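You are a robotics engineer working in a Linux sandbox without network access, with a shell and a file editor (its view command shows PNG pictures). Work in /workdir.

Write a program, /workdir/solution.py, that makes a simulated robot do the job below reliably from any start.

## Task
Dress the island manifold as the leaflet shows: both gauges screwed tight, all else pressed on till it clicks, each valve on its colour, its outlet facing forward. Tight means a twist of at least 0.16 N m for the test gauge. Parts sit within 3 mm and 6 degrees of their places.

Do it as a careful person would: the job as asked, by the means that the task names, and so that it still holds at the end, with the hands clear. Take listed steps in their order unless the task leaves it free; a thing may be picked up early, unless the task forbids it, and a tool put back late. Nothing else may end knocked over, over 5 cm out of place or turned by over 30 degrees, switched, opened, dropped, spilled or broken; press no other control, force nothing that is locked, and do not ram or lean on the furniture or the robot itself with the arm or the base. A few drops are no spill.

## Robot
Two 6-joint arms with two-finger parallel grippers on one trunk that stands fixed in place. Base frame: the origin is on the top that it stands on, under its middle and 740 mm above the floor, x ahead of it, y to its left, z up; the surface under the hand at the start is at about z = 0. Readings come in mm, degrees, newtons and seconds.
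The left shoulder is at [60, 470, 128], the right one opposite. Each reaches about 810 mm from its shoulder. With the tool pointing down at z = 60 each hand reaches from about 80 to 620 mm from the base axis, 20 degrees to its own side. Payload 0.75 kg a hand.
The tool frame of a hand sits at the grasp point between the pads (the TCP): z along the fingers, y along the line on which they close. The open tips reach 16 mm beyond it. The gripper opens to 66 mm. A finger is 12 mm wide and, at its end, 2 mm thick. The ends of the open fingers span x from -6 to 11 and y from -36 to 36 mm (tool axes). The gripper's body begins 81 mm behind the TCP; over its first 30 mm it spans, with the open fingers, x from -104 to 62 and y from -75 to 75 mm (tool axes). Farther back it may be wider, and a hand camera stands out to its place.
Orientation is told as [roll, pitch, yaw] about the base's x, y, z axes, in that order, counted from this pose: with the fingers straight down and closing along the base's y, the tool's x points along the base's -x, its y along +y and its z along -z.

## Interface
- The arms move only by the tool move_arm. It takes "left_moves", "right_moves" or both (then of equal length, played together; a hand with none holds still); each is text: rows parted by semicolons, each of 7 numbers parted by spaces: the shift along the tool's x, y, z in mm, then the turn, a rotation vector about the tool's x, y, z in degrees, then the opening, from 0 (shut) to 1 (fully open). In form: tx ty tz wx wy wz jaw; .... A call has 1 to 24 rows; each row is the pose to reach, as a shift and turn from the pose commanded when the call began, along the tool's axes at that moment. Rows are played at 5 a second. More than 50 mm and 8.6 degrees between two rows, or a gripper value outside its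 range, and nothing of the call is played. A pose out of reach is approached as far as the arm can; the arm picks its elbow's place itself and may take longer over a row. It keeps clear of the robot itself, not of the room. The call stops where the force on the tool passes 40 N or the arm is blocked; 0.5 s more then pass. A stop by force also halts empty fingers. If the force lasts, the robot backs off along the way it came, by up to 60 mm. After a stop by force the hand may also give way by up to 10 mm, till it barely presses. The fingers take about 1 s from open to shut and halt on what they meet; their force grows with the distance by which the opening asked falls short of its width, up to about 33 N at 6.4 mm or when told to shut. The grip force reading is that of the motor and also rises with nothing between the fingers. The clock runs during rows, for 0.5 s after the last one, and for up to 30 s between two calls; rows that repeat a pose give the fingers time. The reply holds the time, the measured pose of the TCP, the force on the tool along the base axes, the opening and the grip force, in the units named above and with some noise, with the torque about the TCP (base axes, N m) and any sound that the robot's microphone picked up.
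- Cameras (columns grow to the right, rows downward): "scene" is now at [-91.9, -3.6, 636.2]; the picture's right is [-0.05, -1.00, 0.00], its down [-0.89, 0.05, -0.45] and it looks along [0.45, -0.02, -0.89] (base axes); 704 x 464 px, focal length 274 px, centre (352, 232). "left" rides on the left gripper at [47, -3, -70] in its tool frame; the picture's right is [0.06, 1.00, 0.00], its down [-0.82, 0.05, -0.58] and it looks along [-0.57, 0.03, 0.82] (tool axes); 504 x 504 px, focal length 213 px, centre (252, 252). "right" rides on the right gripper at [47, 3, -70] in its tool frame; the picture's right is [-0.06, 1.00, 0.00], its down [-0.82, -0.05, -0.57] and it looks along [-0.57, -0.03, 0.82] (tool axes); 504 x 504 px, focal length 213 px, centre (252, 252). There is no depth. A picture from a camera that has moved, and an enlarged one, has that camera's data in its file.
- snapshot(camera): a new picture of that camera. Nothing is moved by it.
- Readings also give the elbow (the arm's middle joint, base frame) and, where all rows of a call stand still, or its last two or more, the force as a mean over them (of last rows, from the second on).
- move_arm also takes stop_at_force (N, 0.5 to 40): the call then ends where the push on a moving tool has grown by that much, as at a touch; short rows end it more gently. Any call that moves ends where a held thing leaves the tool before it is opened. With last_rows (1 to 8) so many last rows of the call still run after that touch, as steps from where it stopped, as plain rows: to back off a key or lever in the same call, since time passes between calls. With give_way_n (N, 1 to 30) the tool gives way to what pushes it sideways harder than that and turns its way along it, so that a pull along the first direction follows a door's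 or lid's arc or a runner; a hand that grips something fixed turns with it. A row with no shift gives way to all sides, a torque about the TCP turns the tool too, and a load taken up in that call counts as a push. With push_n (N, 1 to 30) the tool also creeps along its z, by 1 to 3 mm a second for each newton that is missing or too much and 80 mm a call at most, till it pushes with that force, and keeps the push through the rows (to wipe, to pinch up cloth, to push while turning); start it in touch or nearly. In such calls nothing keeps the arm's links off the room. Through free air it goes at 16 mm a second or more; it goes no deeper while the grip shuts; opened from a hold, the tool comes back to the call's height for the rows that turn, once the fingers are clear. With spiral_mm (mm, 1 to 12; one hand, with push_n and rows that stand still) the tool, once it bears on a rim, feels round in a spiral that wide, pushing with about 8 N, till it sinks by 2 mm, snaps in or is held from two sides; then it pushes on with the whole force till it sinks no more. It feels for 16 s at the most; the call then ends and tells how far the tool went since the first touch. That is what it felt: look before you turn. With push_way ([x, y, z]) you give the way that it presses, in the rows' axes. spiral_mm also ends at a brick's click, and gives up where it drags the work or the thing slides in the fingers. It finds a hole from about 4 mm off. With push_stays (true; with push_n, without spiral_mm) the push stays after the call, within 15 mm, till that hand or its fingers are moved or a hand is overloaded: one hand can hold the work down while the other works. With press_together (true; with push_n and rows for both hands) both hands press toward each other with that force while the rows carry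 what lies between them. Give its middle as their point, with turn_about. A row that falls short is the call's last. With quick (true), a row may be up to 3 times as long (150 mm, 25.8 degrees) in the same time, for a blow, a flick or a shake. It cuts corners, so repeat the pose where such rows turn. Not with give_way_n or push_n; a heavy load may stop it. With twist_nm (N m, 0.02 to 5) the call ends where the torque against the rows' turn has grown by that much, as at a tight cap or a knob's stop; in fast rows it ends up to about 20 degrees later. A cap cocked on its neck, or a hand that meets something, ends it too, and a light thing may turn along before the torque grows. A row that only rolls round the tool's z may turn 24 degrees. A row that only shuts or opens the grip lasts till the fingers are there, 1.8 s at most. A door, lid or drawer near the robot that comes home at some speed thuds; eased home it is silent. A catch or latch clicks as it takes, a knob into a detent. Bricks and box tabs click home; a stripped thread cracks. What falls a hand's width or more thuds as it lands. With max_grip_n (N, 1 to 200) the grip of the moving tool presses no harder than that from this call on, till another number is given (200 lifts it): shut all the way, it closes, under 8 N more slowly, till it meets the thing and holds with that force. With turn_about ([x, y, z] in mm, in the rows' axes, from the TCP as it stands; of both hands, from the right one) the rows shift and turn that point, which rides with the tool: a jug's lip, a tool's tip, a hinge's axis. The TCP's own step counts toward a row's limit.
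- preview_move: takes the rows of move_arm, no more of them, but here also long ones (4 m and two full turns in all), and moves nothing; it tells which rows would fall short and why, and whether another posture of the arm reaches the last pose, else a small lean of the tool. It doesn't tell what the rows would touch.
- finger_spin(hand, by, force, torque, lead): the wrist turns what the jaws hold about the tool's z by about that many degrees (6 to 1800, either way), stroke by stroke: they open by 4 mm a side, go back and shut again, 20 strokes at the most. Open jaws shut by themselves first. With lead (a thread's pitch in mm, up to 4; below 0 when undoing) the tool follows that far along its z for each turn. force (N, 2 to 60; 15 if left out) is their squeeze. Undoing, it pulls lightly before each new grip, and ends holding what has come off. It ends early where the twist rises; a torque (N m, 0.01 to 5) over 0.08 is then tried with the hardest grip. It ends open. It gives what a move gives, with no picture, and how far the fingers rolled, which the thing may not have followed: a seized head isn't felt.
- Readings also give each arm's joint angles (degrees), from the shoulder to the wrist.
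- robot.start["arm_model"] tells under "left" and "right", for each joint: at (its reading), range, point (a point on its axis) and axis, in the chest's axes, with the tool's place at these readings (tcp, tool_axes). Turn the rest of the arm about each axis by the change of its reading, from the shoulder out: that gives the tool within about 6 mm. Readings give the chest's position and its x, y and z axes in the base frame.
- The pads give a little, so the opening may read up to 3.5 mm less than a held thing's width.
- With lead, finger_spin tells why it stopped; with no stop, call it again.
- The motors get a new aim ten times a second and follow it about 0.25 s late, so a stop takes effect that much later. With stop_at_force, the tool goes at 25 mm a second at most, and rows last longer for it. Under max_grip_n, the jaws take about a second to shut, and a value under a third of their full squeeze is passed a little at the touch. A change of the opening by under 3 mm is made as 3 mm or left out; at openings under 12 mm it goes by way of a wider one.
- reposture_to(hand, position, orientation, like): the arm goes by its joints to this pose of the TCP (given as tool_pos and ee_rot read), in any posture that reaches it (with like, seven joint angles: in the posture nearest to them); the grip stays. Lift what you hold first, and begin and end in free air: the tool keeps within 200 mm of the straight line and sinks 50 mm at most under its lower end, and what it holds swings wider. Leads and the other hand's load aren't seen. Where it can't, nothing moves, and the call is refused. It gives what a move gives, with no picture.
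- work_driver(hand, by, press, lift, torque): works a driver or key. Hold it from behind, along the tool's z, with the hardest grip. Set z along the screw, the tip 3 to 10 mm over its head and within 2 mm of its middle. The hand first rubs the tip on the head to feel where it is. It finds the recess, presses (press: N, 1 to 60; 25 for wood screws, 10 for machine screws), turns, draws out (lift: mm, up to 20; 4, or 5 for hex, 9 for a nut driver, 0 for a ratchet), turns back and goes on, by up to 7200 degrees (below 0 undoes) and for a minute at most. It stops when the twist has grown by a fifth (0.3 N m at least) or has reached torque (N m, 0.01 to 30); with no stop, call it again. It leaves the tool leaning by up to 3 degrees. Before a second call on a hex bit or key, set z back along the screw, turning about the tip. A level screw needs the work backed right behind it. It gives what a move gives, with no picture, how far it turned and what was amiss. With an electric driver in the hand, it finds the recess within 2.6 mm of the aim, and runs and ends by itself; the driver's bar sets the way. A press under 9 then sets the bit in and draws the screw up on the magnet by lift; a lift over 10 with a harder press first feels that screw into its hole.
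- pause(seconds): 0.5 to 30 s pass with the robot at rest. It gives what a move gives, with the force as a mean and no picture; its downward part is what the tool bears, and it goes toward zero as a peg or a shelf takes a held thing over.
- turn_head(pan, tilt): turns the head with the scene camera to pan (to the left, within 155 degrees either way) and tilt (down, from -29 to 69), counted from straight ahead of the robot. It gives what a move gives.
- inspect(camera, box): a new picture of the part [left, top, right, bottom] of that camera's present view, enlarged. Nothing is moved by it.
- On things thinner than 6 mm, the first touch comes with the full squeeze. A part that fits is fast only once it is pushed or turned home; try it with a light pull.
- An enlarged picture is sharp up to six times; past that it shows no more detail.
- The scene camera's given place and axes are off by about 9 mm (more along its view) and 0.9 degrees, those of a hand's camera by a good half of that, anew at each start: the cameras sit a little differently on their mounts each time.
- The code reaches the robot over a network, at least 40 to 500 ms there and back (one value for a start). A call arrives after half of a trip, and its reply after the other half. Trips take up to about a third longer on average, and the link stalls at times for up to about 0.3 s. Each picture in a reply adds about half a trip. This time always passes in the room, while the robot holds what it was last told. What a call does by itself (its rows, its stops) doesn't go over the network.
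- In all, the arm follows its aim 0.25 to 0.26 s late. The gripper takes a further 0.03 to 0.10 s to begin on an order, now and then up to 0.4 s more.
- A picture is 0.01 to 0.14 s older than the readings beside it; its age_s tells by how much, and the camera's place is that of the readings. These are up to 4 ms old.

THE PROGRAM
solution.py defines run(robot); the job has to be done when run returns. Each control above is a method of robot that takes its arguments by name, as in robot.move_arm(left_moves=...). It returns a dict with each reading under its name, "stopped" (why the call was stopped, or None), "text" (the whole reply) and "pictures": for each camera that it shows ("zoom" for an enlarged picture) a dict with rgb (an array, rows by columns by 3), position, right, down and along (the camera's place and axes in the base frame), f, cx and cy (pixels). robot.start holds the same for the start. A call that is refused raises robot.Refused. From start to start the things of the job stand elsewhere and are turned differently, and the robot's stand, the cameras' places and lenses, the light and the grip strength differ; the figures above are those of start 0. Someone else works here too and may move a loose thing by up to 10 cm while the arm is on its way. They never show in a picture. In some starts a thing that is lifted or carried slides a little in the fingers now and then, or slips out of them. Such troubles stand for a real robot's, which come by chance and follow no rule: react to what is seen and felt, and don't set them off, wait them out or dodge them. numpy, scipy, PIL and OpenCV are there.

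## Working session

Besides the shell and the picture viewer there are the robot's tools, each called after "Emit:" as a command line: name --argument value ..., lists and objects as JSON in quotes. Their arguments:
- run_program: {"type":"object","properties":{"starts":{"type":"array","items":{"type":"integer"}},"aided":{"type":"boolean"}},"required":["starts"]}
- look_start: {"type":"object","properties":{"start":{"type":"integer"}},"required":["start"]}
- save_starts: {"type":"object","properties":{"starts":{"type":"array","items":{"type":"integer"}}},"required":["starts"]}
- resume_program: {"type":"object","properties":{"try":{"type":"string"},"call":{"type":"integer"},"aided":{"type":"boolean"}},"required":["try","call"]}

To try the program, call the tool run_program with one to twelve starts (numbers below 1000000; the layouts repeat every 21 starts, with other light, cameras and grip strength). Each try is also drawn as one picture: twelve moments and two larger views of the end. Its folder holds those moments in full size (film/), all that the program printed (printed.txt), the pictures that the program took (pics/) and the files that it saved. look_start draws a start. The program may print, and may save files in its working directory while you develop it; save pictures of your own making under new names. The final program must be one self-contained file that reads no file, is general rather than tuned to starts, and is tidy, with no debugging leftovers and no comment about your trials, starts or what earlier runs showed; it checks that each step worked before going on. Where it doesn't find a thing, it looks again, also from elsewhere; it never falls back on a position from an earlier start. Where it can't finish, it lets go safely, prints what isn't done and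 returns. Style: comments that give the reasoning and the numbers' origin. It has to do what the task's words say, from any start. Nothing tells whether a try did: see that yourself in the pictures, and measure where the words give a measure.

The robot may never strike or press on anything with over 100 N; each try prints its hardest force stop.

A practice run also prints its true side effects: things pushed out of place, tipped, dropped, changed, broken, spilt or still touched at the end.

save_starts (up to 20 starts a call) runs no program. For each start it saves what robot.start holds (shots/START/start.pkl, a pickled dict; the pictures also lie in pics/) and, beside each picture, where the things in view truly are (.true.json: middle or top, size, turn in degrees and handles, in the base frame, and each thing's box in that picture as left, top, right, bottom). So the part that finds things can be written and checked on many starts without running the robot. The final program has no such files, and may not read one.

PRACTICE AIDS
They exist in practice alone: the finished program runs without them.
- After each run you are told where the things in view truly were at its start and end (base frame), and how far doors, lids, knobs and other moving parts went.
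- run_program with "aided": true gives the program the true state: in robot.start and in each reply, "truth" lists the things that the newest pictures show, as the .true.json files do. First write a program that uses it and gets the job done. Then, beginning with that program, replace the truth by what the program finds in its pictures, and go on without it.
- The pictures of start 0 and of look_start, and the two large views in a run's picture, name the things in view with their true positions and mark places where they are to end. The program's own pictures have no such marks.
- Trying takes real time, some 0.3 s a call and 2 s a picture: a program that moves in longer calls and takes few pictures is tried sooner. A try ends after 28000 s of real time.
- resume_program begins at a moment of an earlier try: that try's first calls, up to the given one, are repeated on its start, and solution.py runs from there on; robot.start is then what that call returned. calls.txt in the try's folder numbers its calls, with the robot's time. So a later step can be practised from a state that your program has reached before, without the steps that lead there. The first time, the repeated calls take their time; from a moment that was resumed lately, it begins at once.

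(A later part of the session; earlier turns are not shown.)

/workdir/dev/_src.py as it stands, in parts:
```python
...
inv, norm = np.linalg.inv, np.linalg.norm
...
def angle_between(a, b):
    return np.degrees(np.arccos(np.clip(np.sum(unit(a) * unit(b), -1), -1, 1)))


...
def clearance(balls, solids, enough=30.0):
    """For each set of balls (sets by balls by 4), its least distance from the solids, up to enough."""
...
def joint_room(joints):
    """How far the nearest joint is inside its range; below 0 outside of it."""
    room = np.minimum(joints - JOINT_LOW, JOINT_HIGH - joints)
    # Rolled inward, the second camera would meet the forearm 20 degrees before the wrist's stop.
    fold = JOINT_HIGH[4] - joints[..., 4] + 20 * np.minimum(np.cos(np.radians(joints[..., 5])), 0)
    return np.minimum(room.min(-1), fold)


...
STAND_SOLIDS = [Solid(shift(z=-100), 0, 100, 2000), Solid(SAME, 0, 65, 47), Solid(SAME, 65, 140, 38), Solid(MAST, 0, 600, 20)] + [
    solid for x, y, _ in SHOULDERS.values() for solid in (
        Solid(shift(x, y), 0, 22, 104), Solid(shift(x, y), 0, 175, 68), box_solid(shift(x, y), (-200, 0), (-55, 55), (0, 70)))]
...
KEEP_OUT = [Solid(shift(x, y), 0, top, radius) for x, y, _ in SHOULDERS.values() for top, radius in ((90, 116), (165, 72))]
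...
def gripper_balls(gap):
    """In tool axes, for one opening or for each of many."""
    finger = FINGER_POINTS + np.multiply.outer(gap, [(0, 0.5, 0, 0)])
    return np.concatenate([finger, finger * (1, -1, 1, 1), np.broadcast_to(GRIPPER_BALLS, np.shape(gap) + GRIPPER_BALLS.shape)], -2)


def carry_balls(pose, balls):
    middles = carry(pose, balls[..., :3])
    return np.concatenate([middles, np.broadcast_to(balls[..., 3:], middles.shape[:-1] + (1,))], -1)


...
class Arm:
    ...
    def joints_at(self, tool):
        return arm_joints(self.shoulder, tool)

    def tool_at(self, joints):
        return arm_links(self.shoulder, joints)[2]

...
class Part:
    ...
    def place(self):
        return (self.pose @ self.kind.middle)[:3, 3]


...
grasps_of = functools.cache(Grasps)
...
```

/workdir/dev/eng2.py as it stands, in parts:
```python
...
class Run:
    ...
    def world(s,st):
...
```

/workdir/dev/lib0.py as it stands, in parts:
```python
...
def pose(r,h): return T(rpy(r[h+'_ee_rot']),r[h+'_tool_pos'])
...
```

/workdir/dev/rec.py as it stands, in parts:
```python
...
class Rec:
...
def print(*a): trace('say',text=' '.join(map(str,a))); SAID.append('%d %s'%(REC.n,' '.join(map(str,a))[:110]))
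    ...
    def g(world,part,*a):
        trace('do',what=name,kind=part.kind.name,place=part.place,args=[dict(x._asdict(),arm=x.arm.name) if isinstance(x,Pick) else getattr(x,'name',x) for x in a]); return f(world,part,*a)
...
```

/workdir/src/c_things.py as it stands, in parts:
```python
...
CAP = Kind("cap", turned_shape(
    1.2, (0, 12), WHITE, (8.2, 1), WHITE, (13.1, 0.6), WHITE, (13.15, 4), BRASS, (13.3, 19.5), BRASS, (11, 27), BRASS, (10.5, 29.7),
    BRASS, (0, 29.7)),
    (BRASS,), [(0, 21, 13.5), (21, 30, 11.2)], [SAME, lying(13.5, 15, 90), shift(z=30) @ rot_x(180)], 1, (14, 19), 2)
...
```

View /workdir/runs/029_start37/film.png

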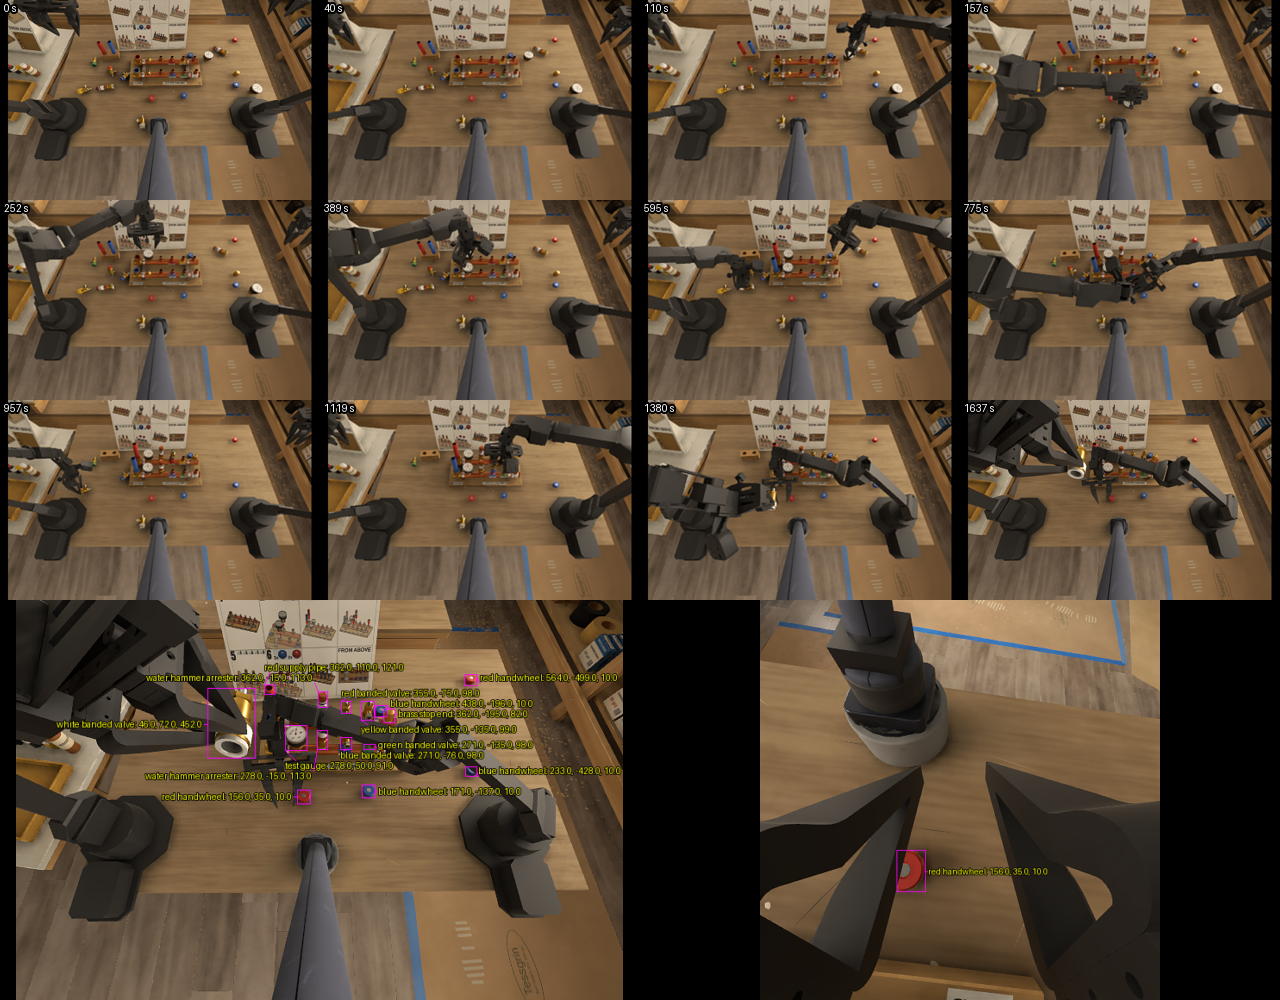

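```bash
cd /workdir/dev; export OMP_NUM_THREADS=1 OPENBLAS_NUM_THREADS=1; python3 ana.py 029_start40 | grep -i -B1 -A1 cap | head -30 | cut -c1-200; echo; python3 ana.py 029_start41 | tail -32 | cut -c1-200;  echo; python3 ana.py 029_start54 | tail -42 | cut -c1-200
```

```text
291  532 fit_part blue pipe [356, 392, 61]  | calls 27 pics 8 sim 38 cpu 5
318 SAY back cap: no hand can take the cap | calls 1 pics 0
319 SAY back cap: no hand can take the cap | calls 1 pics 0
320 SAY back cap: no hand can take the cap | calls 1 pics 0
321 SAY back cap: no hand can take the cap | calls 1 pics 0
322 SAY back cap: no hand can take the cap | calls 1 pics 0
323 SAY back cap: no hand can take the cap | calls 1 pics 0
324 SAY back cap: no hand can take the cap | calls 1 pics 0
325  586 take arrester [407, -115, 12] ('right', 41) | calls 10 pics 3 sim 19 cpu 1
--
397  711 fit_part arrester [236, 422, 12]  | calls 27 pics 8 sim 36 cpu 6
424 SAY back cap: no hand can take the cap | calls 1 pics 0
425 SAY back cap: no hand can take the cap | calls 1 pics 0
426 SAY back cap: no hand can take the cap | calls 1 pics 0
427 SAY back cap: no hand can take the cap | calls 1 pics 0
428 SAY back cap: no hand can take the cap | calls 1 pics 0
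429 SAY back cap: no hand can take the cap | calls 1 pics 0
430 SAY back cap: no hand can take the cap | calls 1 pics 0
431  765 take red valve [165, 293, 12] ('left', 58) | calls 12 pics 3 sim 21 cpu 2
--
955 1638 fit_part blue handwheel [261, -178, 10]  | calls 29 pics 8 sim 40 cpu 4
984 SAY back cap: no hand can take the cap | calls 1 pics 0
985 SAY back cap: no hand can take the cap | calls 1 pics 0
986 SAY back cap: no hand can take the cap | calls 1 pics 0
987 SAY back cap: no hand can take the cap | calls 1 pics 0
988 SAY back cap: no hand can take the cap | calls 1 pics 0
989 SAY back cap: no hand can take the cap | calls 1 pics 0
990 SAY back cap: no hand can take the cap | calls 3 pics 0
993 SAY Not done: back cap | calls 0 pics 0

969 1768 fit_part blue handwheel [259, 293, 10]  | calls 3 pics 2 sim 1 cpu 0
972 SAY front blue handwheel on the white valve: the manifold is not where it was | calls 2 pics 0
974 1774 fit_part blue handwheel [259, 293, 10]  | calls 3 pics 2 sim 1 cpu 0
977 SAY front blue handwheel on the white valve: the manifold is not where it was | calls 2 pics 0
979 1779 fit_part blue handwheel [259, 293, 10]  | calls 3 pics 2 sim 1 cpu 0
982 SAY front blue handwheel on the white valve: the manifold is not where it was | calls 2 pics 0
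984 1785 fit_part blue handwheel [259, 293, 10]  | calls 3 pics 2 sim 1 cpu 0
987 SAY front blue handwheel on the white valve: the manifold is not where it was | calls 2 pics 0
989 1790 fit_part blue handwheel [259, 293, 10]  | calls 3 pics 2 sim 1 cpu 0
992 SAY front blue handwheel on the white valve: the manifold is not where it was | calls 2 pics 0
994 1796 fit_part blue handwheel [259, 293, 10]  | calls 4 pics 2 sim 2 cpu 0
998 SAY front blue handwheel on the white valve: the manifold is not where it was | calls 2 pics 0
1000 1802 fit_part blue handwheel [259, 293, 10]  | calls 3 pics 2 sim 2 cpu 0
1003 SAY front blue handwheel on the white valve: the manifold is not where it was | calls 2 pics 0
1005 1808 fit_part blue handwheel [259, 293, 10]  | calls 3 pics 2 sim 1 cpu 1
1008 SAY front blue handwheel on the white valve: the manifold is not where it was | calls 2 pics 0
1010 1814 fit_part blue handwheel [259, 293, 10]  | calls 3 pics 2 sim 1 cpu 0
1013 SAY front blue handwheel on the white valve: the manifold is not where it was | calls 2 pics 0
1015 1819 fit_part blue handwheel [259, 293, 10]  | calls 3 pics 2 sim 1 cpu 0
1018 SAY front blue handwheel on the white valve: the manifold is not where it was | calls 2 pics 0
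1020 1825 fit_part blue handwheel [259, 293, 10]  | calls 3 pics 2 sim 1 cpu 0
1023 SAY front blue handwheel on the white valve: the manifold is not where it was | calls 2 pics 0
1025 1831 fit_part blue handwheel [259, 293, 10]  | calls 3 pics 2 sim 1 cpu 1
1028 SAY front blue handwheel on the white valve: the manifold is not where it was | calls 2 pics 0
1030 1837 fit_part blue handwheel [259, 293, 10]  | calls 3 pics 2 sim 1 cpu 1
1033 SAY front blue handwheel on the white valve: the manifold is not where it was | calls 2 pics 0
1035 1843 fit_part blue handwheel [259, 293, 10]  | calls 3 pics 2 sim 1 cpu 1
1038 SAY front blue handwheel on the white valve: the manifold is not where it was | calls 2 pics 0
1040 1848 fit_part blue handwheel [259, 293, 10]  | calls 3 pics 2 sim 1 cpu 0
1043 SAY front blue handwheel on the white valve: the manifold is not where it was | calls 2 pics 0
1045 1854 set_down blue handwheel [259, 293, 10]  | calls 11 pics 1 sim 24 cpu 1
1056 SAY Not done: front blue handwheel on the white valve | calls 0 pics 0

578 1110 fit_part blue valve [261, 437, 12]  | calls 48 pics 14 sim 90 cpu 15
626 1200 take green valve [508, 342, 12] ('left', 48) | calls 10 pics 3 sim 22 cpu 2
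636 1222 hand_over green valve [506, 344, 12] ('right', 43) | calls 25 pics 5 sim 54 cpu 3
661 1276 fit_part green valve [506, 344, 12]  | calls 27 pics 8 sim 48 cpu 8
688 1324 take white valve [266, 291, 12] ('left', 54) | calls 10 pics 3 sim 20 cpu 2
698 1345 hand_over white valve [263, 291, 12] ('right', 49) | calls 22 pics 5 sim 47 cpu 3
720 1392 fit_part white valve [263, 291, 12]  | calls 76 pics 30 sim 130 cpu 16
796 1522 take red handwheel [210, 142, 10] ('left', 19) | calls 10 pics 3 sim 22 cpu 1
806 1543 fit_part red handwheel [210, 139, 10]  | calls 35 pics 8 sim 64 cpu 4
841 1608 take red handwheel [454, -110, 10] ('right', 18) | calls 13 pics 3 sim 26 cpu 1
854 1634 fit_part red handwheel [454, -110, 10]  | calls 22 pics 8 sim 35 cpu 3
876 1669 take blue handwheel [405, -326, 10] ('right', 11) | calls 11 pics 3 sim 18 cpu 1
887 1687 fit_part blue handwheel [404, -328, 10]  | calls 83 pics 32 sim 143 cpu 18
970 1830 take blue handwheel [227, -328, 10] ('right', 12) | calls 11 pics 3 sim 20 cpu 1
981 1850 fit_part blue handwheel [226, -328, 10]  | calls 114 pics 44 sim 208 cpu 24
1095 2059 set_down blue handwheel [226, -328, 10]  | calls 9 pics 1 sim 18 cpu 0
1104 SAY front blue handwheel on the green valve: the blue handwheel doesn't go onto its seat | calls 1 pics 0
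1105 2078 take blue handwheel [240, -325, 10] ('right', 12) | calls 10 pics 3 sim 16 cpu 1
1115 2094 fit_part blue handwheel [241, -327, 10]  | calls 107 pics 48 sim 183 cpu 25
1222 2277 set_down blue handwheel [241, -327, 10]  | calls 9 pics 1 sim 18 cpu 0
1231 SAY front blue handwheel on the green valve: the blue handwheel doesn't go onto its seat | calls 1 pics 0
1232 2297 take blue handwheel [239, -326, 10] ('right', 12) | calls 9 pics 3 sim 13 cpu 1
1241 2310 fit_part blue handwheel [239, -327, 10]  | calls 121 pics 48 sim 218 cpu 25
1362 2528 set_down blue handwheel [239, -327, 10]  | calls 9 pics 1 sim 18 cpu 0
1371 SAY front blue handwheel on the green valve: the blue handwheel doesn't go onto its seat | calls 1 pics 0
1372 2548 take blue handwheel [240, -325, 10] ('right', 12) | calls 9 pics 3 sim 13 cpu 1
1381 2561 fit_part blue handwheel [240, -326, 10]  | calls 117 pics 46 sim 211 cpu 24
1498 2773 set_down blue handwheel [240, -326, 10]  | calls 9 pics 1 sim 18 cpu 0
1507 SAY front blue handwheel on the green valve: the blue handwheel doesn't go onto its seat | calls 1 pics 0
1508 2792 take blue handwheel [240, -324, 10] ('right', 12) | calls 10 pics 3 sim 16 cpu 1
1518 2808 fit_part blue handwheel [240, -326, 10]  | calls 99 pics 44 sim 169 cpu 23
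1617 2977 set_down blue handwheel [240, -326, 10]  | calls 9 pics 1 sim 18 cpu 0
1626 SAY front blue handwheel on the green valve: the blue handwheel doesn't go onto its seat | calls 1 pics 0
1627 2996 take blue handwheel [240, -324, 10] ('right', 12) | calls 9 pics 3 sim 13 cpu 1
1636 3009 fit_part blue handwheel [240, -326, 10]  | calls 98 pics 42 sim 172 cpu 25
1734 3181 set_down blue handwheel [240, -326, 10]  | calls 9 pics 1 sim 18 cpu 0
1743 SAY front blue handwheel on the green valve: the blue handwheel doesn't go onto its seat | calls 1 pics 0
1744 3201 take blue handwheel [240, -325, 10] ('right', 12) | calls 9 pics 3 sim 13 cpu 1
1753 3213 fit_part blue handwheel [241, -326, 10]  | calls 95 pics 36 sim 164 cpu 18
1848 3377 take blue handwheel [121, -323, 10] ('right', 17) | calls 11 pics 3 sim 19 cpu 1
1859 3396 fit_part blue handwheel [120, -323, 10]  | calls 90 pics 34 sim 155 cpu 15
1949 SAY The manifold is dressed. | calls 0 pics 0
```

View /workdir/runs/029_start40/film.png

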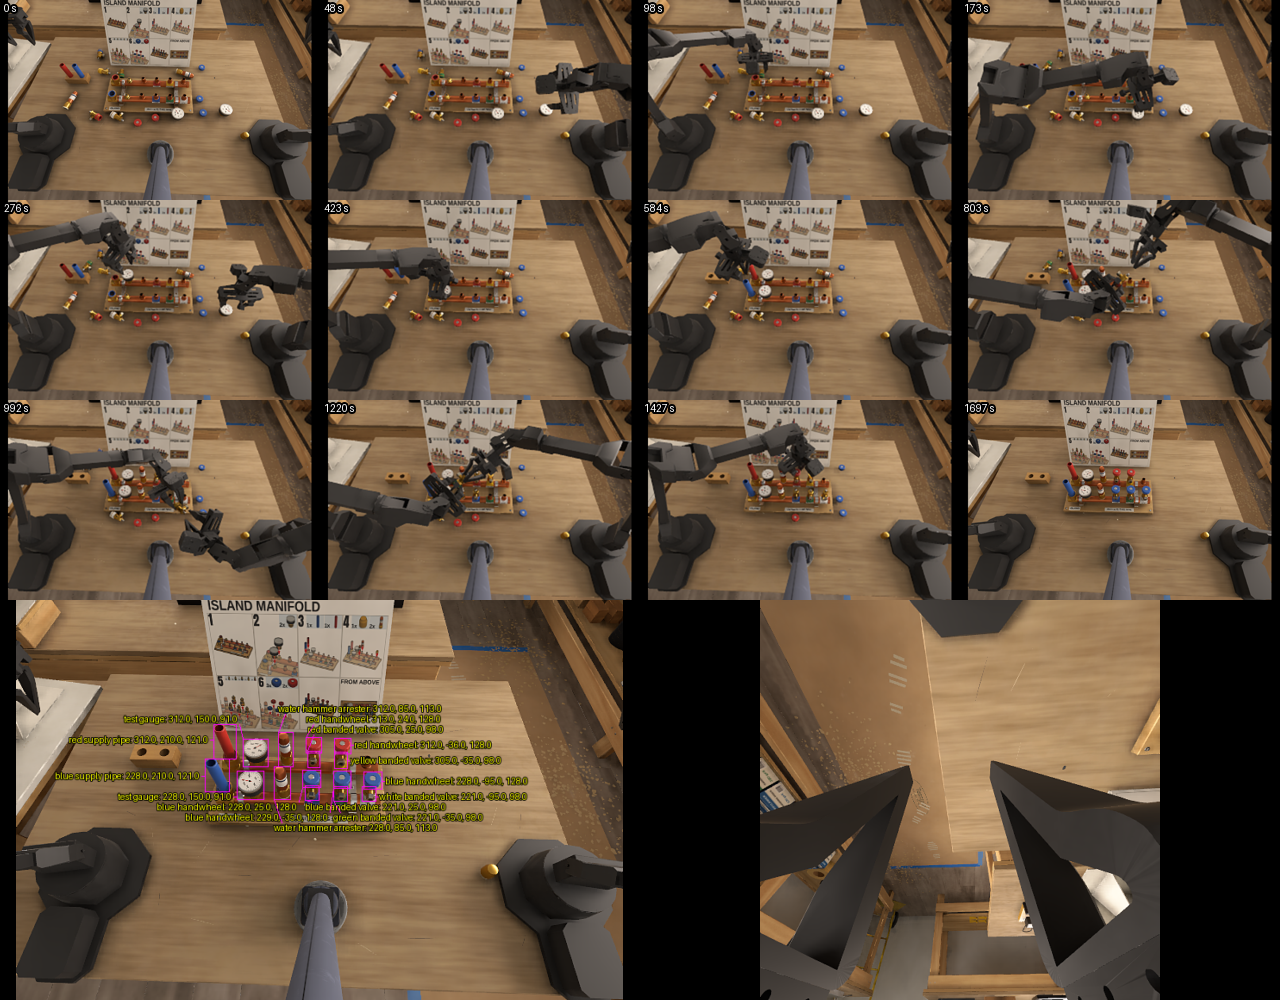

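```bash
cd /workdir/dev; export OMP_NUM_THREADS=1 OPENBLAS_NUM_THREADS=1; cat ../src/e_body.py; grep -n -i "cap" ../src/c_things.py; cat > t50.py <<'E'
from eng2 import *
r=Run('029_start40')
t=[t for t in r.T if t['tag']=='move' and t['seat']=='back cap'][0]
w=r.world(t['state'])
p=[p for p in w.parts if p.kind is CAP][0]
print(p.pose, norm(p.place[:2]-(60,-470)))
for a in w.arms: print(a.offsets)
E
python3 t50.py | cut -c1-260; ls ../shots
```

```text
# --------------------------------------------------------------------------------------------------
# The robot's body: kinematics, and the room that it takes up.
# --------------------------------------------------------------------------------------------------

# Six joints with a ball wrist. The link lengths are those of robot.start["arm_model"].
SHOULDERS = {"left": (60, 470, 128), "right": (60, -470, 128)}
UPPER_ARM, FOREARM, HAND = (60, 0, 300), 300, 200
FULL_GAP = 66
PAD = shift(3, 0, 7)        # where the pads hold best, in tool axes: the tips then clear the bench beside a lying valve
# The range that plans may use: inside the joints' own, short of a straight elbow (11) and a straight wrist (0).
JOINT_LOW, JOINT_HIGH = np.array([-150, -70, 30, -110, 14, -168]), np.array([150, 66, 168, 110, 120, 168])


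def arm_links(shoulder, joints):
    """The frames of upper arm, forearm and tool."""
    q = np.moveaxis(joints, -1, 0)
    upper = shoulder @ rot_z(q[0]) @ rot_y(q[1])
    fore = upper @ shift(*UPPER_ARM) @ rot_y(q[2] - 90)
    return upper, fore, fore @ shift(FOREARM) @ rot_x(q[3]) @ rot_y(q[4]) @ rot_x(q[5]) @ rot_y(90) @ shift(z=HAND)


def arm_joints(shoulder, tool):
    """The joint angles for a tool pose, elbow up and wrist bent down. Out of reach, the elbow comes out straight."""
    wrist = inv(shoulder) @ tool @ shift(z=-HAND) @ rot_y(-90)
    x, y, z = np.moveaxis(wrist[..., :3, 3], -1, 0)
    upper, crook, far = norm(UPPER_ARM), bearing(UPPER_ARM[2], UPPER_ARM[0]), norm(wrist[..., :3, 3], axis=-1)
    at_shoulder = np.degrees(np.arccos(np.clip((upper ** 2 + far ** 2 - FOREARM ** 2) / (2 * upper * far), -1, 1)))
    at_elbow = np.degrees(np.arccos(np.clip((upper ** 2 + FOREARM ** 2 - far ** 2) / (2 * upper * FOREARM), -1, 1)))
    swing, lean, bend = bearing(x, y), 90 - crook - at_shoulder - bearing(np.hypot(x, y), z), 180 + crook - at_elbow
    rest = rot_y(90 - lean - bend) @ rot_z(-swing) @ wrist
    return np.stack([swing, lean, bend, bearing(-rest[..., 2, 0], rest[..., 1, 0]), angle_between(rest[..., :3, 0], X),
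                     bearing(rest[..., 0, 2], rest[..., 0, 1])], -1)


def joint_room(joints):
    """How far the nearest joint is inside its range; below 0 outside of it."""
    room = np.minimum(joints - JOINT_LOW, JOINT_HIGH - joints)
    # Rolled inward, the second camera would meet the forearm 20 degrees before the wrist's stop.
    fold = JOINT_HIGH[4] - joints[..., 4] + 20 * np.minimum(np.cos(np.radians(joints[..., 5])), 0)
    return np.minimum(room.min(-1), fold)


def check_reach(joints):
    if joint_room(joints).min() < -5:
        raise Trouble("a pose is out of reach")


# The gripper in tool axes, measured from pictures. A finger: z, x from, x to, thickness.
FINGER = np.array([(-56, -28, 28, 26), (-12, -8, 17, 12), (16, -1, 7, 2)])
# Its boxes, each x, y and z from and to: rail, hand camera, motor, second camera, its arm, wrist.
GRIPPER_BOXES = [((-36, 38), (-76, 76), (-97, -74)), ((38, 62), (-12, 12), (-92, -68)),
                 ((-44, 14), (-30, 30), (-135, -97)), ((-112, -60), (-26, 26), (-135, -96)),
                 ((-60, -40), (-15, 15), (-135, -115)), ((-30, 30), (-30, 30), (-235, -135))]


def finger_shape(side):
    shape = Shape(10)
    for (z0, *back), (z1, *front) in zip(FINGER, FINGER[1:]):
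        low, high = (rectangle((x0, x1), sorted((0, side * thick))) for x0, x1, thick in (back, front))
        shape.prism(SAME, low, z0, z1, OTHER, high)
    return shape.box(SAME, (-26, 26), sorted((0, side * 33)), (-76, -56), OTHER).done()         # its slide


def boxes_shape(*boxes):
    shape = Shape(20)
    for box in boxes:
        shape.box(SAME, *box, OTHER)
    return shape.done()


FINGER_SHAPES = {side: finger_shape(side) for side in (-1, 1)}
LINK_BOXES = ([((-32, 32), (-50, 50), (0, 330)), ((0, 90), (-50, 50), (270, 330))], [((0, 330), (-45, 45), (-35, 35))], GRIPPER_BOXES)
LINK_SHAPES = [boxes_shape(*boxes) for boxes in LINK_BOXES]
# What stands still on the bench: each arm's plate, turret and motor box, and the camera's mast on its foot.
MAST = shift(z=60) @ rot_y(-15)
STAND_SOLIDS = [Solid(shift(z=-100), 0, 100, 2000), Solid(SAME, 0, 65, 47), Solid(SAME, 65, 140, 38), Solid(MAST, 0, 600, 20)] + [
    solid for x, y, _ in SHOULDERS.values() for solid in (
        Solid(shift(x, y), 0, 22, 104), Solid(shift(x, y), 0, 175, 68), box_solid(shift(x, y), (-200, 0), (-55, 55), (0, 70)))]
# The robot lets no hand come closer to its own turret than this; found by driving the fingers toward it.
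KEEP_OUT = [Solid(shift(x, y), 0, top, radius) for x, y, _ in SHOULDERS.values() for top, radius in ((90, 116), (165, 72))]
STAND = Shape(20).turned(SAME, (48, 0), OTHER, (48, 65), OTHER, (38, 65), OTHER, (38, 140)).turned(MAST, (18, 0), OTHER, (18, 480))
for x, y, _ in SHOULDERS.values():
    STAND.turned(shift(x, y), (104, 0), OTHER, (104, 22), OTHER, (68, 22), OTHER, (68, 175), OTHER, (0, 175))
STAND.done()


def box_balls(box, pitch):
    """Balls (x, y, z, radius) that fill a box out to its edges."""
    radius = min(high - low for low, high in box) / 2
    middles = grid(*[np.linspace(low + radius, high - radius, int(np.ceil((high - low - 2 * radius) / pitch)) + 1)
                     for low, high in box])
    return np.c_[middles, np.full(len(middles), 1.3 * radius)]


# The arm's links and the gripper's body keep 3 mm more distance than the fingers, whose place is known best.
SPARE = [0, 0, 0, 3]
FOREARM_BALLS = np.array([(x, 0, 0, 42) for x in range(0, 301, 60)]) + SPARE
GRIPPER_BALLS = np.concatenate([box_balls(box, 30) for box in GRIPPER_BOXES]) + SPARE
FINGER_POINTS = np.array([(x, y, z, 0) for z in (16, 11, 5, -3, -12, -23, -34, -45, -56, -66)
                          for x in np.linspace(*(np.interp(z, FINGER[:, 0], FINGER[:, i]) for i in (1, 2)), 3)
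                          for y in (0, np.interp(z, FINGER[:, 0], FINGER[:, 3]) + 7 * (z < -50))])


def gripper_balls(gap):
    """In tool axes, for one opening or for each of many."""
    finger = FINGER_POINTS + np.multiply.outer(gap, [(0, 0.5, 0, 0)])
    return np.concatenate([finger, finger * (1, -1, 1, 1), np.broadcast_to(GRIPPER_BALLS, np.shape(gap) + GRIPPER_BALLS.shape)], -2)


def carry_balls(pose, balls):
    middles = carry(pose, balls[..., :3])
    return np.concatenate([middles, np.broadcast_to(balls[..., 3:], middles.shape[:-1] + (1,))], -1)


def finger_things(tool, gap):
    return [(shape, tool @ shift(y=side * gap / 2)) for side, shape in FINGER_SHAPES.items()]


def gripper_solids(tool, gap):
    """The gripper as an obstacle to the other hand; each finger is a stair of boxes."""
    solids = [box_solid(tool, *box) for box in GRIPPER_BOXES]
    for back, front in itertools.pairwise((-76, -40, -26, -12, 2, 16)):
        x0, x1, thick = (np.interp(back, FINGER[:, 0], FINGER[:, i]) for i in (1, 2, 3))
        solids += [box_solid(tool, (x0, x1), side * (gap / 2 + np.array([0, thick])), (back, front)) for side in (-1, 1)]
    return solids
58:    """The profile that valves, arresters and the cap begin with: a socket and its release collar."""
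131:CAP = Kind("cap", turned_shape(
152:         [Seat(CAP, BACK, STUB_Y[3], 66, STUB_TOP), *(Seat(ARRESTER, x, STUB_Y[0], 66, STUB_TOP) for x in (BACK, FRONT))],
[[   0.99   -0.12    0.     93.22]
 [   0.12    0.99    0.   -347.17]
 [   0.      0.      1.      0.  ]
 [   0.      0.      0.      1.  ]] 127.24719749641315
[ 1.05  0.03 -0.13 -2.61 -0.88 -0.44]
[ 0.76  0.66 -0.49 -2.23 -1.44 -3.34]
0
1
10
11
12
13
14
15
16
17
18
19
2
3
4
5
6
7
8
9
```

```bash
cd /workdir/dev; export OMP_NUM_THREADS=1 OPENBLAS_NUM_THREADS=1; sed -n 50,156p ../src/c_things.py; cat > t50.py <<'E'
from eng2 import *
r=Run('029_start40')
m=r.start['arm_model']['right']
print([ (j['at'],j['range']) for j in (m['joints'] if isinstance(m,dict) and 'joints' in m else m)])
t=[t for t in r.T if t['tag']=='move' and t['seat']=='back cap'][0]
w=r.world(t['state'])
p=[p for p in w.parts if p.kind is CAP][0]
arm=w.arms[1]; g=grasps_of(CAP)
tools=p.pose@g.holds; ok=np.isfinite(g.cost)&(angle_between(tools[:,:3,2],-Z)<50)
j=arm.joints_at(tools); jr=joint_room(j)
gap=g.width+14
hand=gripper_balls(gap)
ko=clearance(carry_balls(arm.tool_at(j-arm.offsets),hand),KEEP_OUT)
st=clearance(carry_balls(tools,hand),STAND_SOLIDS[1:])
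for i in np.flatnonzero(ok&(jr>-15)&(ko>-18)):
    print(g.tilt[i],g.spin[i],tools[i,2,3].round(),j[i].round(),'jr %.0f ko %.0f stand %.0f'%(jr[i],ko[i],st[i]))
E
python3 t50.py | cut -c1-260 | head -90; grep -l -i "preview" *.py | head
```

```text
BLOCK = Shape(3).box(SAME, (-20, 20), (-50, 50), (0, BLOCK_TOP), BOARD)
for y in (-PIPE_PITCH / 2, PIPE_PITCH / 2):
    BLOCK.turned(shift(0, y, BLOCK_TOP + 0.1), (11.6, 0), BLACK, (0, 0))
BLOCK.done()
BLOCK_SOLID = box_solid(SAME, (-21, 21), (-51, 51), (0, BLOCK_TOP + 1))


def push_fitting(collar, radius):
    """The profile that valves, arresters and the cap begin with: a socket and its release collar."""
    return (0, 12), collar, (8.2, 1), collar, (radius, 0), collar, (radius, 4.4), BRASS, (13.5, 4.4)


OUTLET = shift(z=35.8) @ rot_y(90)


def valve_shape(colour):
    return (Shape(1.2).turned(SAME, *push_fitting(colour, 12.6), BRASS, (13.5, 7.1), colour, (13.9, 7.1), colour, (13.9, 19.1),
                              BRASS, (13.5, 19.1), BRASS, (13.5, 20.2), BRASS, (11.2, 26), BRASS, (10, 26), BRASS, (10, 45.6))
            .hexagon(SAME, 20, 45.6, 51.8, BRASS).turned(SAME, (3.8, 51.8), STEEL, (3.8, 62.5), STEEL, (2.8, 63.7), STEEL, (0, 63.7))
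            .turned(OUTLET, (6.2, 7), BRASS, (6.2, 18.1)).hexagon(OUTLET, 15.5, 18.1, 26.8, STEEL).done())


def turned_shape(spacing, *profile):
    return Shape(spacing).turned(SAME, *profile).done()


def lying(height, middle, tilt, roll=0):
    """The pose of a part that lies on its side along x, with the point middle of its axis at that height."""
    return shift(z=height) @ rot_y(tilt) @ rot_z(roll) @ shift(z=-middle)


class Kind:
    """A kind of part.

    marks: the materials by which it is spotted. body: (from, to, radius) of cylinders that enclose it.
    rests: the ways it can rest on the bench, the usual ones (so many as usual) first.
    holds: heights on its axis where the pads may take it, best first; the first so many as fits serve to fit it."""

    def __init__(self, name, shape, marks, body, rests, usual, holds, fits, outlet=()):
        self.name, self.shape, self.marks, self.body = name, shape, marks, body
        self.rests, self.usual, self.holds, self.fits, self.outlet = rests, usual, holds, fits, outlet
        self.length, self.radius = body[-1][1], max(radius for _, _, radius in body)
        self.middle = shift(z=self.length / 2)
        self.solids = [Solid(SAME, *piece) for piece in body] + [Solid(OUTLET, *piece) for piece in outlet]
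        self.balls = np.concatenate([solid.balls() for solid in self.solids])

    def radius_between(self, low, high):
        return max([radius for start, end, radius in self.body if start < high and end > low], default=0)


def valve(name, colour):
    # On its side it leans on its outlet, to the left or to the right.
    rests = [lying(12.4, 33, 93, 83), lying(12.4, 33, 93, -83), SAME, lying(12.4, 33, 93, 180)]
    return Kind(f"{name} valve", valve_shape(colour), (colour, BRASS) if colour == YELLOW else (colour,),
                [(0, 21, 13.9), (21, 52, 11), (52, 63.7, 3.8)], rests, 3, (13, 17, 45), 3, [(0, 18, 6.2), (18, 26.8, 8.9)])


def handwheel(name, colour):
    shape = turned_shape(1.2, (0, 6), OTHER, (3.5, 0), colour, (8, 0), colour, (8, 7.5), colour, (16.9, 7.5), colour, (16.9, 16.2),
                         colour, (14.8, 18.7), colour, (5.45, 18.7), STEEL, (5.45, 19), STEEL, (0, 19))
    return Kind(f"{name} handwheel", shape, (colour,), [(0, 7.5, 8), (7.5, 19, 16.9)],
                [SAME, shift(z=19) @ rot_x(180), lying(12, 10, 40), lying(16.9, 12, 90)], 1, (12, 6.5), 1)


def pipe(name, colour):
    shape = turned_shape(2, (0, 0), BLACK, (8, 0), colour, (11.1, 0), colour, (11.1, 109.2), colour, (10.3, 110), colour,
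                         (8, 110), BLACK, (0, 110))
    return Kind(f"{name} pipe", shape, (colour,), [(0, 110, 11.1)], [shift(z=PIPE_FOOT), lying(11.1, 55, 90)], 1, (75, 45), 1)


GAUGE = Kind("gauge", turned_shape(
    1.8, (0, 8), OTHER, (7, 0.8), BRASS, (14.5, 0.8), BRASS, (14.5, 17), BRASS, (5.5, 22), BRASS, (5.5, 27.4), BLACK, (24.9, 27.4),
    BLACK, (24.9, 43.3), STEEL, (25.5, 43.3), STEEL, (25.5, 47), STEEL, (23.2, 49.4), STEEL, (22.8, 48.8), WHITE, (2.2, 48.8),
    BLACK, (0, 48.8)),
    (WHITE, BRASS), [(0, 27, 14.5), (27, 50, 25.5)],
    [SAME, lying(25.5, 25, 90), lying(22.3, 25, 68), shift(z=50) @ rot_x(180)], 1, (36, 12), 1)
ARRESTER = Kind("arrester", turned_shape(
    1.5, *push_fitting(WHITE, 13), BRASS, (13.5, 20.5), BRASS, (11.4, 27.5), BRASS, (12.2, 27.5), BRASS, (12.2, 32.3), BRASS,
    (11.4, 32.3), COPPER, (11.4, 48.3), WHITE, (11.4, 66.8), BLUE, (11.4, 71.5), WHITE, (11.4, 74.9), COPPER, (11.4, 86.1), COPPER,
    (8.6, 92), COPPER, (0, 93)),
    (WHITE, COPPER), [(0, 21, 13.5), (21, 93, 11.4)], [lying(12.5, 46.5, 92), SAME], 2, (63, 38, 12), 2)
CAP = Kind("cap", turned_shape(
    1.2, (0, 12), WHITE, (8.2, 1), WHITE, (13.1, 0.6), WHITE, (13.15, 4), BRASS, (13.3, 19.5), BRASS, (11, 27), BRASS, (10.5, 29.7),
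    BRASS, (0, 29.7)),
    (BRASS,), [(0, 21, 13.5), (21, 30, 11.2)], [SAME, lying(13.5, 15, 90), shift(z=30) @ rot_x(180)], 1, (14, 19), 2)
BLUE_PIPE, RED_PIPE = pipe("blue", BLUE), pipe("red", RED)
BLUE_WHEEL, RED_WHEEL = handwheel("blue", BLUE), handwheel("red", RED)


class Seat:
    """A place on the manifold. pose: the part's when it is home; depth: how far it travels from the rim to there."""

    def __init__(self, kind, x, y, home, rim, on=None):
        self.kind, self.pose, self.depth, self.on = kind, shift(x, y, home) @ rot_z(180), rim - home, on
        self.name = f"{'front' if x == FRONT else 'back'} {kind.name}" + (f" on the {on.kind.name}" if on else "")


VALVE_SEATS = [Seat(valve(name, colour), x, STUB_Y[stub], 66, STUB_TOP) for name, colour, x, stub in (
    ("red", RED, BACK, 1), ("yellow", YELLOW, BACK, 2), ("blue", BLUE, FRONT, 1), ("green", GREEN, FRONT, 2), ("white", WHITE, FRONT, 3))]
# The leaflet's steps in their order. Within a step the back row goes first, so that no hand has to reach over a new part.
STEPS = [[Seat(GAUGE, BACK, NIPPLE_Y, 66, NIPPLE_TOP), Seat(GAUGE, FRONT, NIPPLE_Y, 66, NIPPLE_TOP)],
         [Seat(RED_PIPE, BACK, ELBOW_Y, 66, ELBOW_TOP), Seat(BLUE_PIPE, FRONT, ELBOW_Y, 66, ELBOW_TOP)],
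         [Seat(CAP, BACK, STUB_Y[3], 66, STUB_TOP), *(Seat(ARRESTER, x, STUB_Y[0], 66, STUB_TOP) for x in (BACK, FRONT))],
         VALVE_SEATS,
         [Seat(RED_WHEEL if seat.pose[0, 3] == BACK else BLUE_WHEEL, *seat.pose[:2, 3], 118.5, 129.7, seat) for seat in VALVE_SEATS]]
SEATS = [seat for step in STEPS for seat in step]
KINDS = list(dict.fromkeys(seat.kind for seat in SEATS))
e10.py
e6.py
e7.py
x2.pyTraceback (most recent call last):
  File "/workdir/dev/t50.py", line 4, in <module>
    print([ (j['at'],j['range']) for j in (m['joints'] if isinstance(m,dict) and 'joints' in m else m)])
             ~^^^^^^
TypeError: string indices must be integers, not 'str'
```

```bash
cd /workdir/dev; export OMP_NUM_THREADS=1 OPENBLAS_NUM_THREADS=1; sed -i "s/^print(\[ (j.*/print({k:(v['at'],v['range']) for k,v in m.items() if isinstance(v,dict) and 'range' in v}, list(m))/" t50.py; python3 t50.py | cut -c1-400 | head -90; cat x2.py; cat e10.py | head -60
```

```text
{} ['at', 'range', 'point', 'axis', 'slides', 'tcp', 'tool_axes']
-45.0 180.0 21.0 [  39.    3.  147.   23.   71. -164.] jr 4 ko -17 stand -2
-45.0 187.5 21.0 [  43.    5.  145.   20.   73. -166.] jr 2 ko -13 stand -1
-45.0 195.0 21.0 [  47.    6.  143.   18.   74. -167.] jr 1 ko -12 stand -0
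-45.0 202.5 21.0 [  51.    7.  142.   15.   75. -169.] jr -1 ko -13 stand 1
-45.0 210.0 21.0 [  55.    8.  141.   13.   76. -170.] jr -2 ko -12 stand 3
-45.0 217.5 21.0 [  59.    8.  140.   10.   77. -172.] jr -4 ko -11 stand 5
-45.0 225.0 21.0 [  63.    9.  139.    8.   77. -174.] jr -6 ko -10 stand 7
-45.0 232.5 21.0 [  67.    9.  138.    5.   78. -176.] jr -8 ko -9 stand 10
-45.0 240.0 21.0 [  71.    9.  138.    3.   78. -178.] jr -10 ko -7 stand 13
-45.0 247.5 21.0 [  75.    9.  138.    0.   78. -180.] jr -12 ko -5 stand 16
-45.0 255.0 21.0 [ 79.   9. 138.  -2.  78. 178.] jr -10 ko -3 stand 13
-45.0 262.5 21.0 [ 83.   9. 138.  -5.  78. 176.] jr -8 ko -6 stand 10
-45.0 270.0 21.0 [ 87.   9. 139.  -7.  77. 174.] jr -6 ko -10 stand 8
-45.0 277.5 21.0 [ 91.   8. 140. -10.  77. 172.] jr -4 ko -13 stand 5
-45.0 285.0 21.0 [ 95.   8. 141. -13.  76. 171.] jr -3 ko -14 stand 3
-45.0 292.5 21.0 [ 99.   7. 142. -15.  75. 169.] jr -1 ko -17 stand 1
-30.0 202.5 22.0 [  55.   -6.  149.   14.   66. -163.] jr 5 ko -17 stand 2
-30.0 210.0 22.0 [  58.   -5.  148.   11.   66. -166.] jr 2 ko -13 stand 4
-30.0 217.5 22.0 [  61.   -4.  147.    9.   67. -169.] jr -1 ko -12 stand 6
-30.0 225.0 22.0 [  65.   -4.  146.    7.   67. -172.] jr -4 ko -11 stand 9
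-30.0 232.5 22.0 [  68.   -4.  146.    5.   68. -174.] jr -6 ko -9 stand 8
-30.0 240.0 22.0 [  71.   -3.  145.    2.   68. -177.] jr -9 ko -7 stand 9
-30.0 247.5 22.0 [  75.   -3.  145.    0.   68. -180.] jr -12 ko -5 stand 10
-30.0 255.0 22.0 [ 78.  -3. 145.  -2.  68. 177.] jr -9 ko -2 stand 9
-30.0 262.5 22.0 [ 81.  -4. 145.  -4.  68. 175.] jr -7 ko -5 stand 8
-30.0 270.0 22.0 [ 85.  -4. 146.  -7.  67. 172.] jr -4 ko -9 stand 9
-30.0 277.5 22.0 [ 88.  -4. 147.  -9.  67. 169.] jr -1 ko -11 stand 6
-30.0 285.0 22.0 [ 91.  -5. 147. -11.  66. 166.] jr 2 ko -14 stand 4
-30.0 292.5 22.0 [ 94.  -6. 148. -13.  66. 164.] jr 4 ko -17 stand 2
0.0 67.5 21.0 [ 75. -29. 161.  -0.  49.   0.] jr 7 ko -18 stand -6
0.0 75.0 21.0 [ 75. -29. 161.   0.  49.  -7.] jr 7 ko -16 stand -6
15.0 45.0 20.0 [ 68. -16. 153.   5.  57.  13.] jr 15 ko -16 stand 8
15.0 52.5 20.0 [ 70. -15. 153.   3.  58.   9.] jr 15 ko -12 stand 12
15.0 60.0 20.0 [ 72. -15. 152.   2.  58.   4.] jr 16 ko -8 stand 15
15.0 67.5 20.0 [ 75. -15. 152.   0.  58.   0.] jr 16 ko -5 stand 18
15.0 75.0 20.0 [ 77. -15. 152.  -2.  58.  -4.] jr 16 ko -3 stand 15
15.0 82.5 20.0 [ 79. -15. 153.  -3.  58.  -8.] jr 15 ko -5 stand 12
15.0 90.0 20.0 [ 82. -16. 153.  -5.  57. -12.] jr 15 ko -9 stand 9
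15.0 97.5 20.0 [ 84. -16. 153.  -6.  57. -17.] jr 15 ko -14 stand 6
30.0 22.5 19.0 [ 54.  -5. 148.  13.  65.  16.] jr 20 ko -16 stand 1
30.0 30.0 19.0 [ 58.  -4. 147.  11.  66.  14.] jr 21 ko -14 stand 4
30.0 37.5 19.0 [ 61.  -3. 146.   9.  66.  11.] jr 22 ko -12 stand 6
30.0 45.0 19.0 [ 64.  -3. 145.   7.  67.   8.] jr 23 ko -10 stand 9
30.0 52.5 19.0 [ 68.  -2. 145.   5.  67.   6.] jr 23 ko -9 stand 11
30.0 60.0 19.0 [ 71.  -2. 144.   2.  67.   3.] jr 24 ko -7 stand 14
30.0 67.5 19.0 [ 75.  -2. 144.   0.  68.   0.] jr 24 ko -5 stand 17
30.0 75.0 19.0 [ 78.  -2. 144.  -2.  67.  -3.] jr 24 ko -2 stand 14
30.0 82.5 19.0 [ 82.  -2. 145.  -4.  67.  -5.] jr 23 ko -5 stand 12
30.0 90.0 19.0 [ 85.  -2. 145.  -7.  67.  -8.] jr 23 ko -9 stand 9
30.0 97.5 19.0 [ 88.  -3. 146.  -9.  66. -11.] jr 22 ko -12 stand 6
30.0 105.0 19.0 [ 92.  -4. 147. -11.  66. -13.] jr 21 ko -15 stand 4
30.0 112.5 19.0 [ 95.  -5. 148. -13.  65. -16.] jr 20 ko -18 stand 2
45.0 0.0 17.0 [ 38.   5. 146.  23.  71.  15.] jr 22 ko -16 stand -2
45.0 7.5 17.0 [ 42.   6. 145.  20.  72.  14.] jr 23 ko -14 stand -1
45.0 15.0 17.0 [ 46.   7. 143.  18.  73.  12.] jr 25 ko -12 stand -0
45.0 22.5 17.0 [ 50.   8. 141.  15.  74.  11.] jr 27 ko -12 stand 1
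45.0 30.0 17.0 [ 54.   9. 140.  13.  75.   9.] jr 28 ko -12 stand 3
45.0 37.5 17.0 [ 58.  10. 139.  10.  76.   7.] jr 29 ko -11 stand 5
45.0 45.0 17.0 [ 63.  10. 138.   8.  77.   6.] jr 30 ko -10 stand 7
45.0 52.5 17.0 [ 67.  10. 137.   5.  77.   4.] jr 31 ko -8 stand 10
45.0 60.0 17.0 [ 71.  11. 137.   3.  77.   2.] jr 31 ko -7 stand 13
45.0 67.5 17.0 [ 75.  11. 137.   0.  77.   0.] jr 31 ko -5 stand 16
45.0 75.0 17.0 [ 79.  11. 137.  -2.  77.  -2.] jr 31 ko -3 stand 13
45.0 82.5 17.0 [ 83.  10. 137.  -5.  77.  -4.] jr 31 ko -6 stand 10
45.0 90.0 17.0 [ 87.  10. 138.  -7.  77.  -6.] jr 30 ko -9 stand 8
45.0 97.5 17.0 [ 91.  10. 139. -10.  76.  -7.] jr 29 ko -13 stand 5
45.0 105.0 17.0 [ 95.   9. 140. -12.  75.  -9.] jr 28 ko -15 stand 3
45.0 112.5 17.0 [ 99.   8. 141. -15.  74. -11.] jr 27 ko -18 stand 1
-45.0 180.0 26.0 [  39.    2.  147.   23.   73. -164.] jr 4 ko -17 stand -2
-45.0 187.5 26.0 [  43.    4.  145.   20.   74. -165.] jr 3 ko -13 stand -1
-45.0 195.0 26.0 [  47.    5.  143.   18.   75. -167.] jr 1 ko -13 stand -0
-45.0 202.5 26.0 [  51.    6.  142.   15.   76. -168.] jr -0 ko -13 stand 1
-45.0 210.0 26.0 [  55.    7.  141.   13.   77. -170.] jr -2 ko -12 stand 3
-45.0 217.5 26.0 [  59.    7.  139.   10.   78. -172.] jr -4 ko -11 stand 5
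-45.0 225.0 26.0 [  63.    8.  139.    8.   78. -174.] jr -6 ko -10 stand 7
-45.0 232.5 26.0 [  67.    8.  138.    5.   79. -176.] jr -8 ko -9 stand 10
-45.0 240.0 26.0 [  71.    8.  138.    3.   79. -178.] jr -10 ko -7 stand 13
-45.0 247.5 26.0 [  75.    8.  137.    0.   79. -180.] jr -12 ko -5 stand 16
-45.0 255.0 26.0 [ 79.   8. 138.  -2.  79. 178.] jr -10 ko -3 stand 13
-45.0 262.5 26.0 [ 83.   8. 138.  -5.  79. 176.] jr -8 ko -6 stand 10
-45.0 270.0 26.0 [ 87.   8. 139.  -7.  78. 174.] jr -6 ko -10 stand 8
-45.0 277.5 26.0 [ 91.   7. 139. -10.  78. 172.] jr -4 ko -13 stand 5
-45.0 285.0 26.0 [ 95.   7. 140. -13.  77. 170.] jr -2 ko -16 stand 3
-30.0 202.5 27.0 [  55.   -7.  148.   13.   67. -163.] jr 5 ko -17 stand 2
-30.0 210.0 27.0 [  58.   -6.  147.   11.   68. -166.] jr 2 ko -13 stand 4
-30.0 217.5 27.0 [  61.   -6.  146.    9.   68. -169.] jr -1 ko -12 stand 6
-30.0 225.0 27.0 [  65.   -5.  146.    7.   69. -171.] jr -3 ko -11 stand 9
-30.0 232.5 27.0 [  68.   -5.  145.    5.   69. -174.] jr -6 ko -9 stand 8
-30.0 240.0 27.0 [  71.   -4.  145.    2.   69. -177.] jr -9 ko -7 stand 9
def _run(robot):
    w=World(robot); out=[]
    a=w.arms[0]
    w.park(a)
    for jaw,bear,yaw,tilt,z in [(0,20,0,0,75),(0,20,0,0,55),(0,20,0,0,35),(0,20,0,30,35),(0,20,0,45,35),(0,20,0,-15,35),(0,20,80,0,35),(0,20,80,30,35),(.6,20,0,0,35),(.6,20,0,30,35),(1,20,80,20,40),(0,-90,0,0,35)]:
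            a.jaw=jaw
            P=lambda r,z=z: shift(60,470*a.side)@rot_z(bear*a.side)@shift(r,0,z)@rot_y(tilt)@rot_z(yaw)@rot_y(180)
            try:
                a.follow(a.joints_at(shift(z=90)@P(200))); a.follow(a.joints_at(P(190)))
                pv=[robot.preview_move(**{a.name+'_moves':row_text([to_step(inv(a.command)@P(120,zz))],jaw)})['text'][35:135] for zz in (z,18)]
                rows=np.array([P(r) for r in (180,165,150,140,130,120,120,120)])
                a.send(rows); r=norm(a.read[:2,3]-a.shoulder[:2,3])
                out.append((jaw,bear,yaw,tilt,z,round(float(r),1),round(a.read[2,3]),a.stopped,pv,a.force.tolist()))
                a.send(np.array([P(r) for r in (155,185,190)])); a.synced=False; a.follow(a.joints_at(shift(z=90)@P(200))); a.sync()
            except Exception as e: out.append((a.name,bear,yaw,tilt,z,'ERR',str(e)[:100]))
    w.park(a)
    pickle.dump(out,open('out.pkl','wb'))
def run(robot):
    b=resumed(robot); h='right'
    try:
        t=down(man(-42-3.5,-35+.2,87.4+48),0)
        b.go(h,up(t,14)); b.go(h,up(t,8),n=2); b.go(h,up(t,-12),step=3,hold=1); b.say(h,'in',t); b.go(h,up(t,-22),step=3,hold=1); b.say(h,'in',t)
        where(b,h,'blue banded valve',t[:3,3])
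        for F in (10,15,20,25,30,35,40):
            if force(b,h,t,F,'valve'): break
        force(b,h,t,0,'relax'); where(b,h,'blue banded valve',t[:3,3])
        b.move(h,jaw=.5,hold=2); b.go(h,up(t,30)); b.snap(h,'v_done'); b.zoom(t[:3,3]-(0,0,30),'v_done')
        b.far(h,down((300,-200,250)))
        b.pick(h,down((369,-250,20),30),'wheel',open_=.8)
        t=down(man(-42,-35,129+20),0); b.far(h,up(t,50)); b.go(h,up(t,8),n=2); b.say(h,'over',t)
        c=where(b,h,'blue handwheel',t[:3,3],'w_over'); d=man(-42,-35,0)-c; t=up(t,b.now(h)[2,3]-c[2]+9.5+129-t[2,3],*(d+b.now(h)[:3,3]-t[:3,3])[:2])
        b.go(h,up(t,8),n=2); b.say(h,'over',t); where(b,h,'blue handwheel',t[:3,3],'w_over');  b.zoom(t[:3,3]-(0,0,20),'w_over')
        for z in (2,-2,-6,-10): b.go(h,up(t,z),step=3,hold=1); b.say(h,'in',t)
        where(b,h,'blue handwheel',t[:3,3])
        for F in (5,10,15,20,25,30,35,40):
            if force(b,h,t,F,'wheel'): break
        force(b,h,t,0,'relax'); where(b,h,'blue handwheel',t[:3,3])
        b.move(h,jaw=.7,hold=2); b.go(h,up(t,30)); b.snap(h,'w_done'); b.zoom(t[:3,3]-(0,0,20),'w_done')
        b.far(h,down((300,-300,250)))
        for yaw,tilt in ((0,0),(45,0),(-45,0),(90,0),(135,0),(180,0),(0,-15),(0,15),(0,30),(170,-20)):
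            t=down((203,-452,200),yaw,tilt); b.rep('right',t)
            r=b.call('preview_move',right_moves=';'.join('%f %f %f 0 0 0 .7'%tuple(t[:3,:3].T@[0,0,-d]) for d in range(10,190,10))); print(yaw,tilt,r['text'][:160])
    finally: b.save()
```

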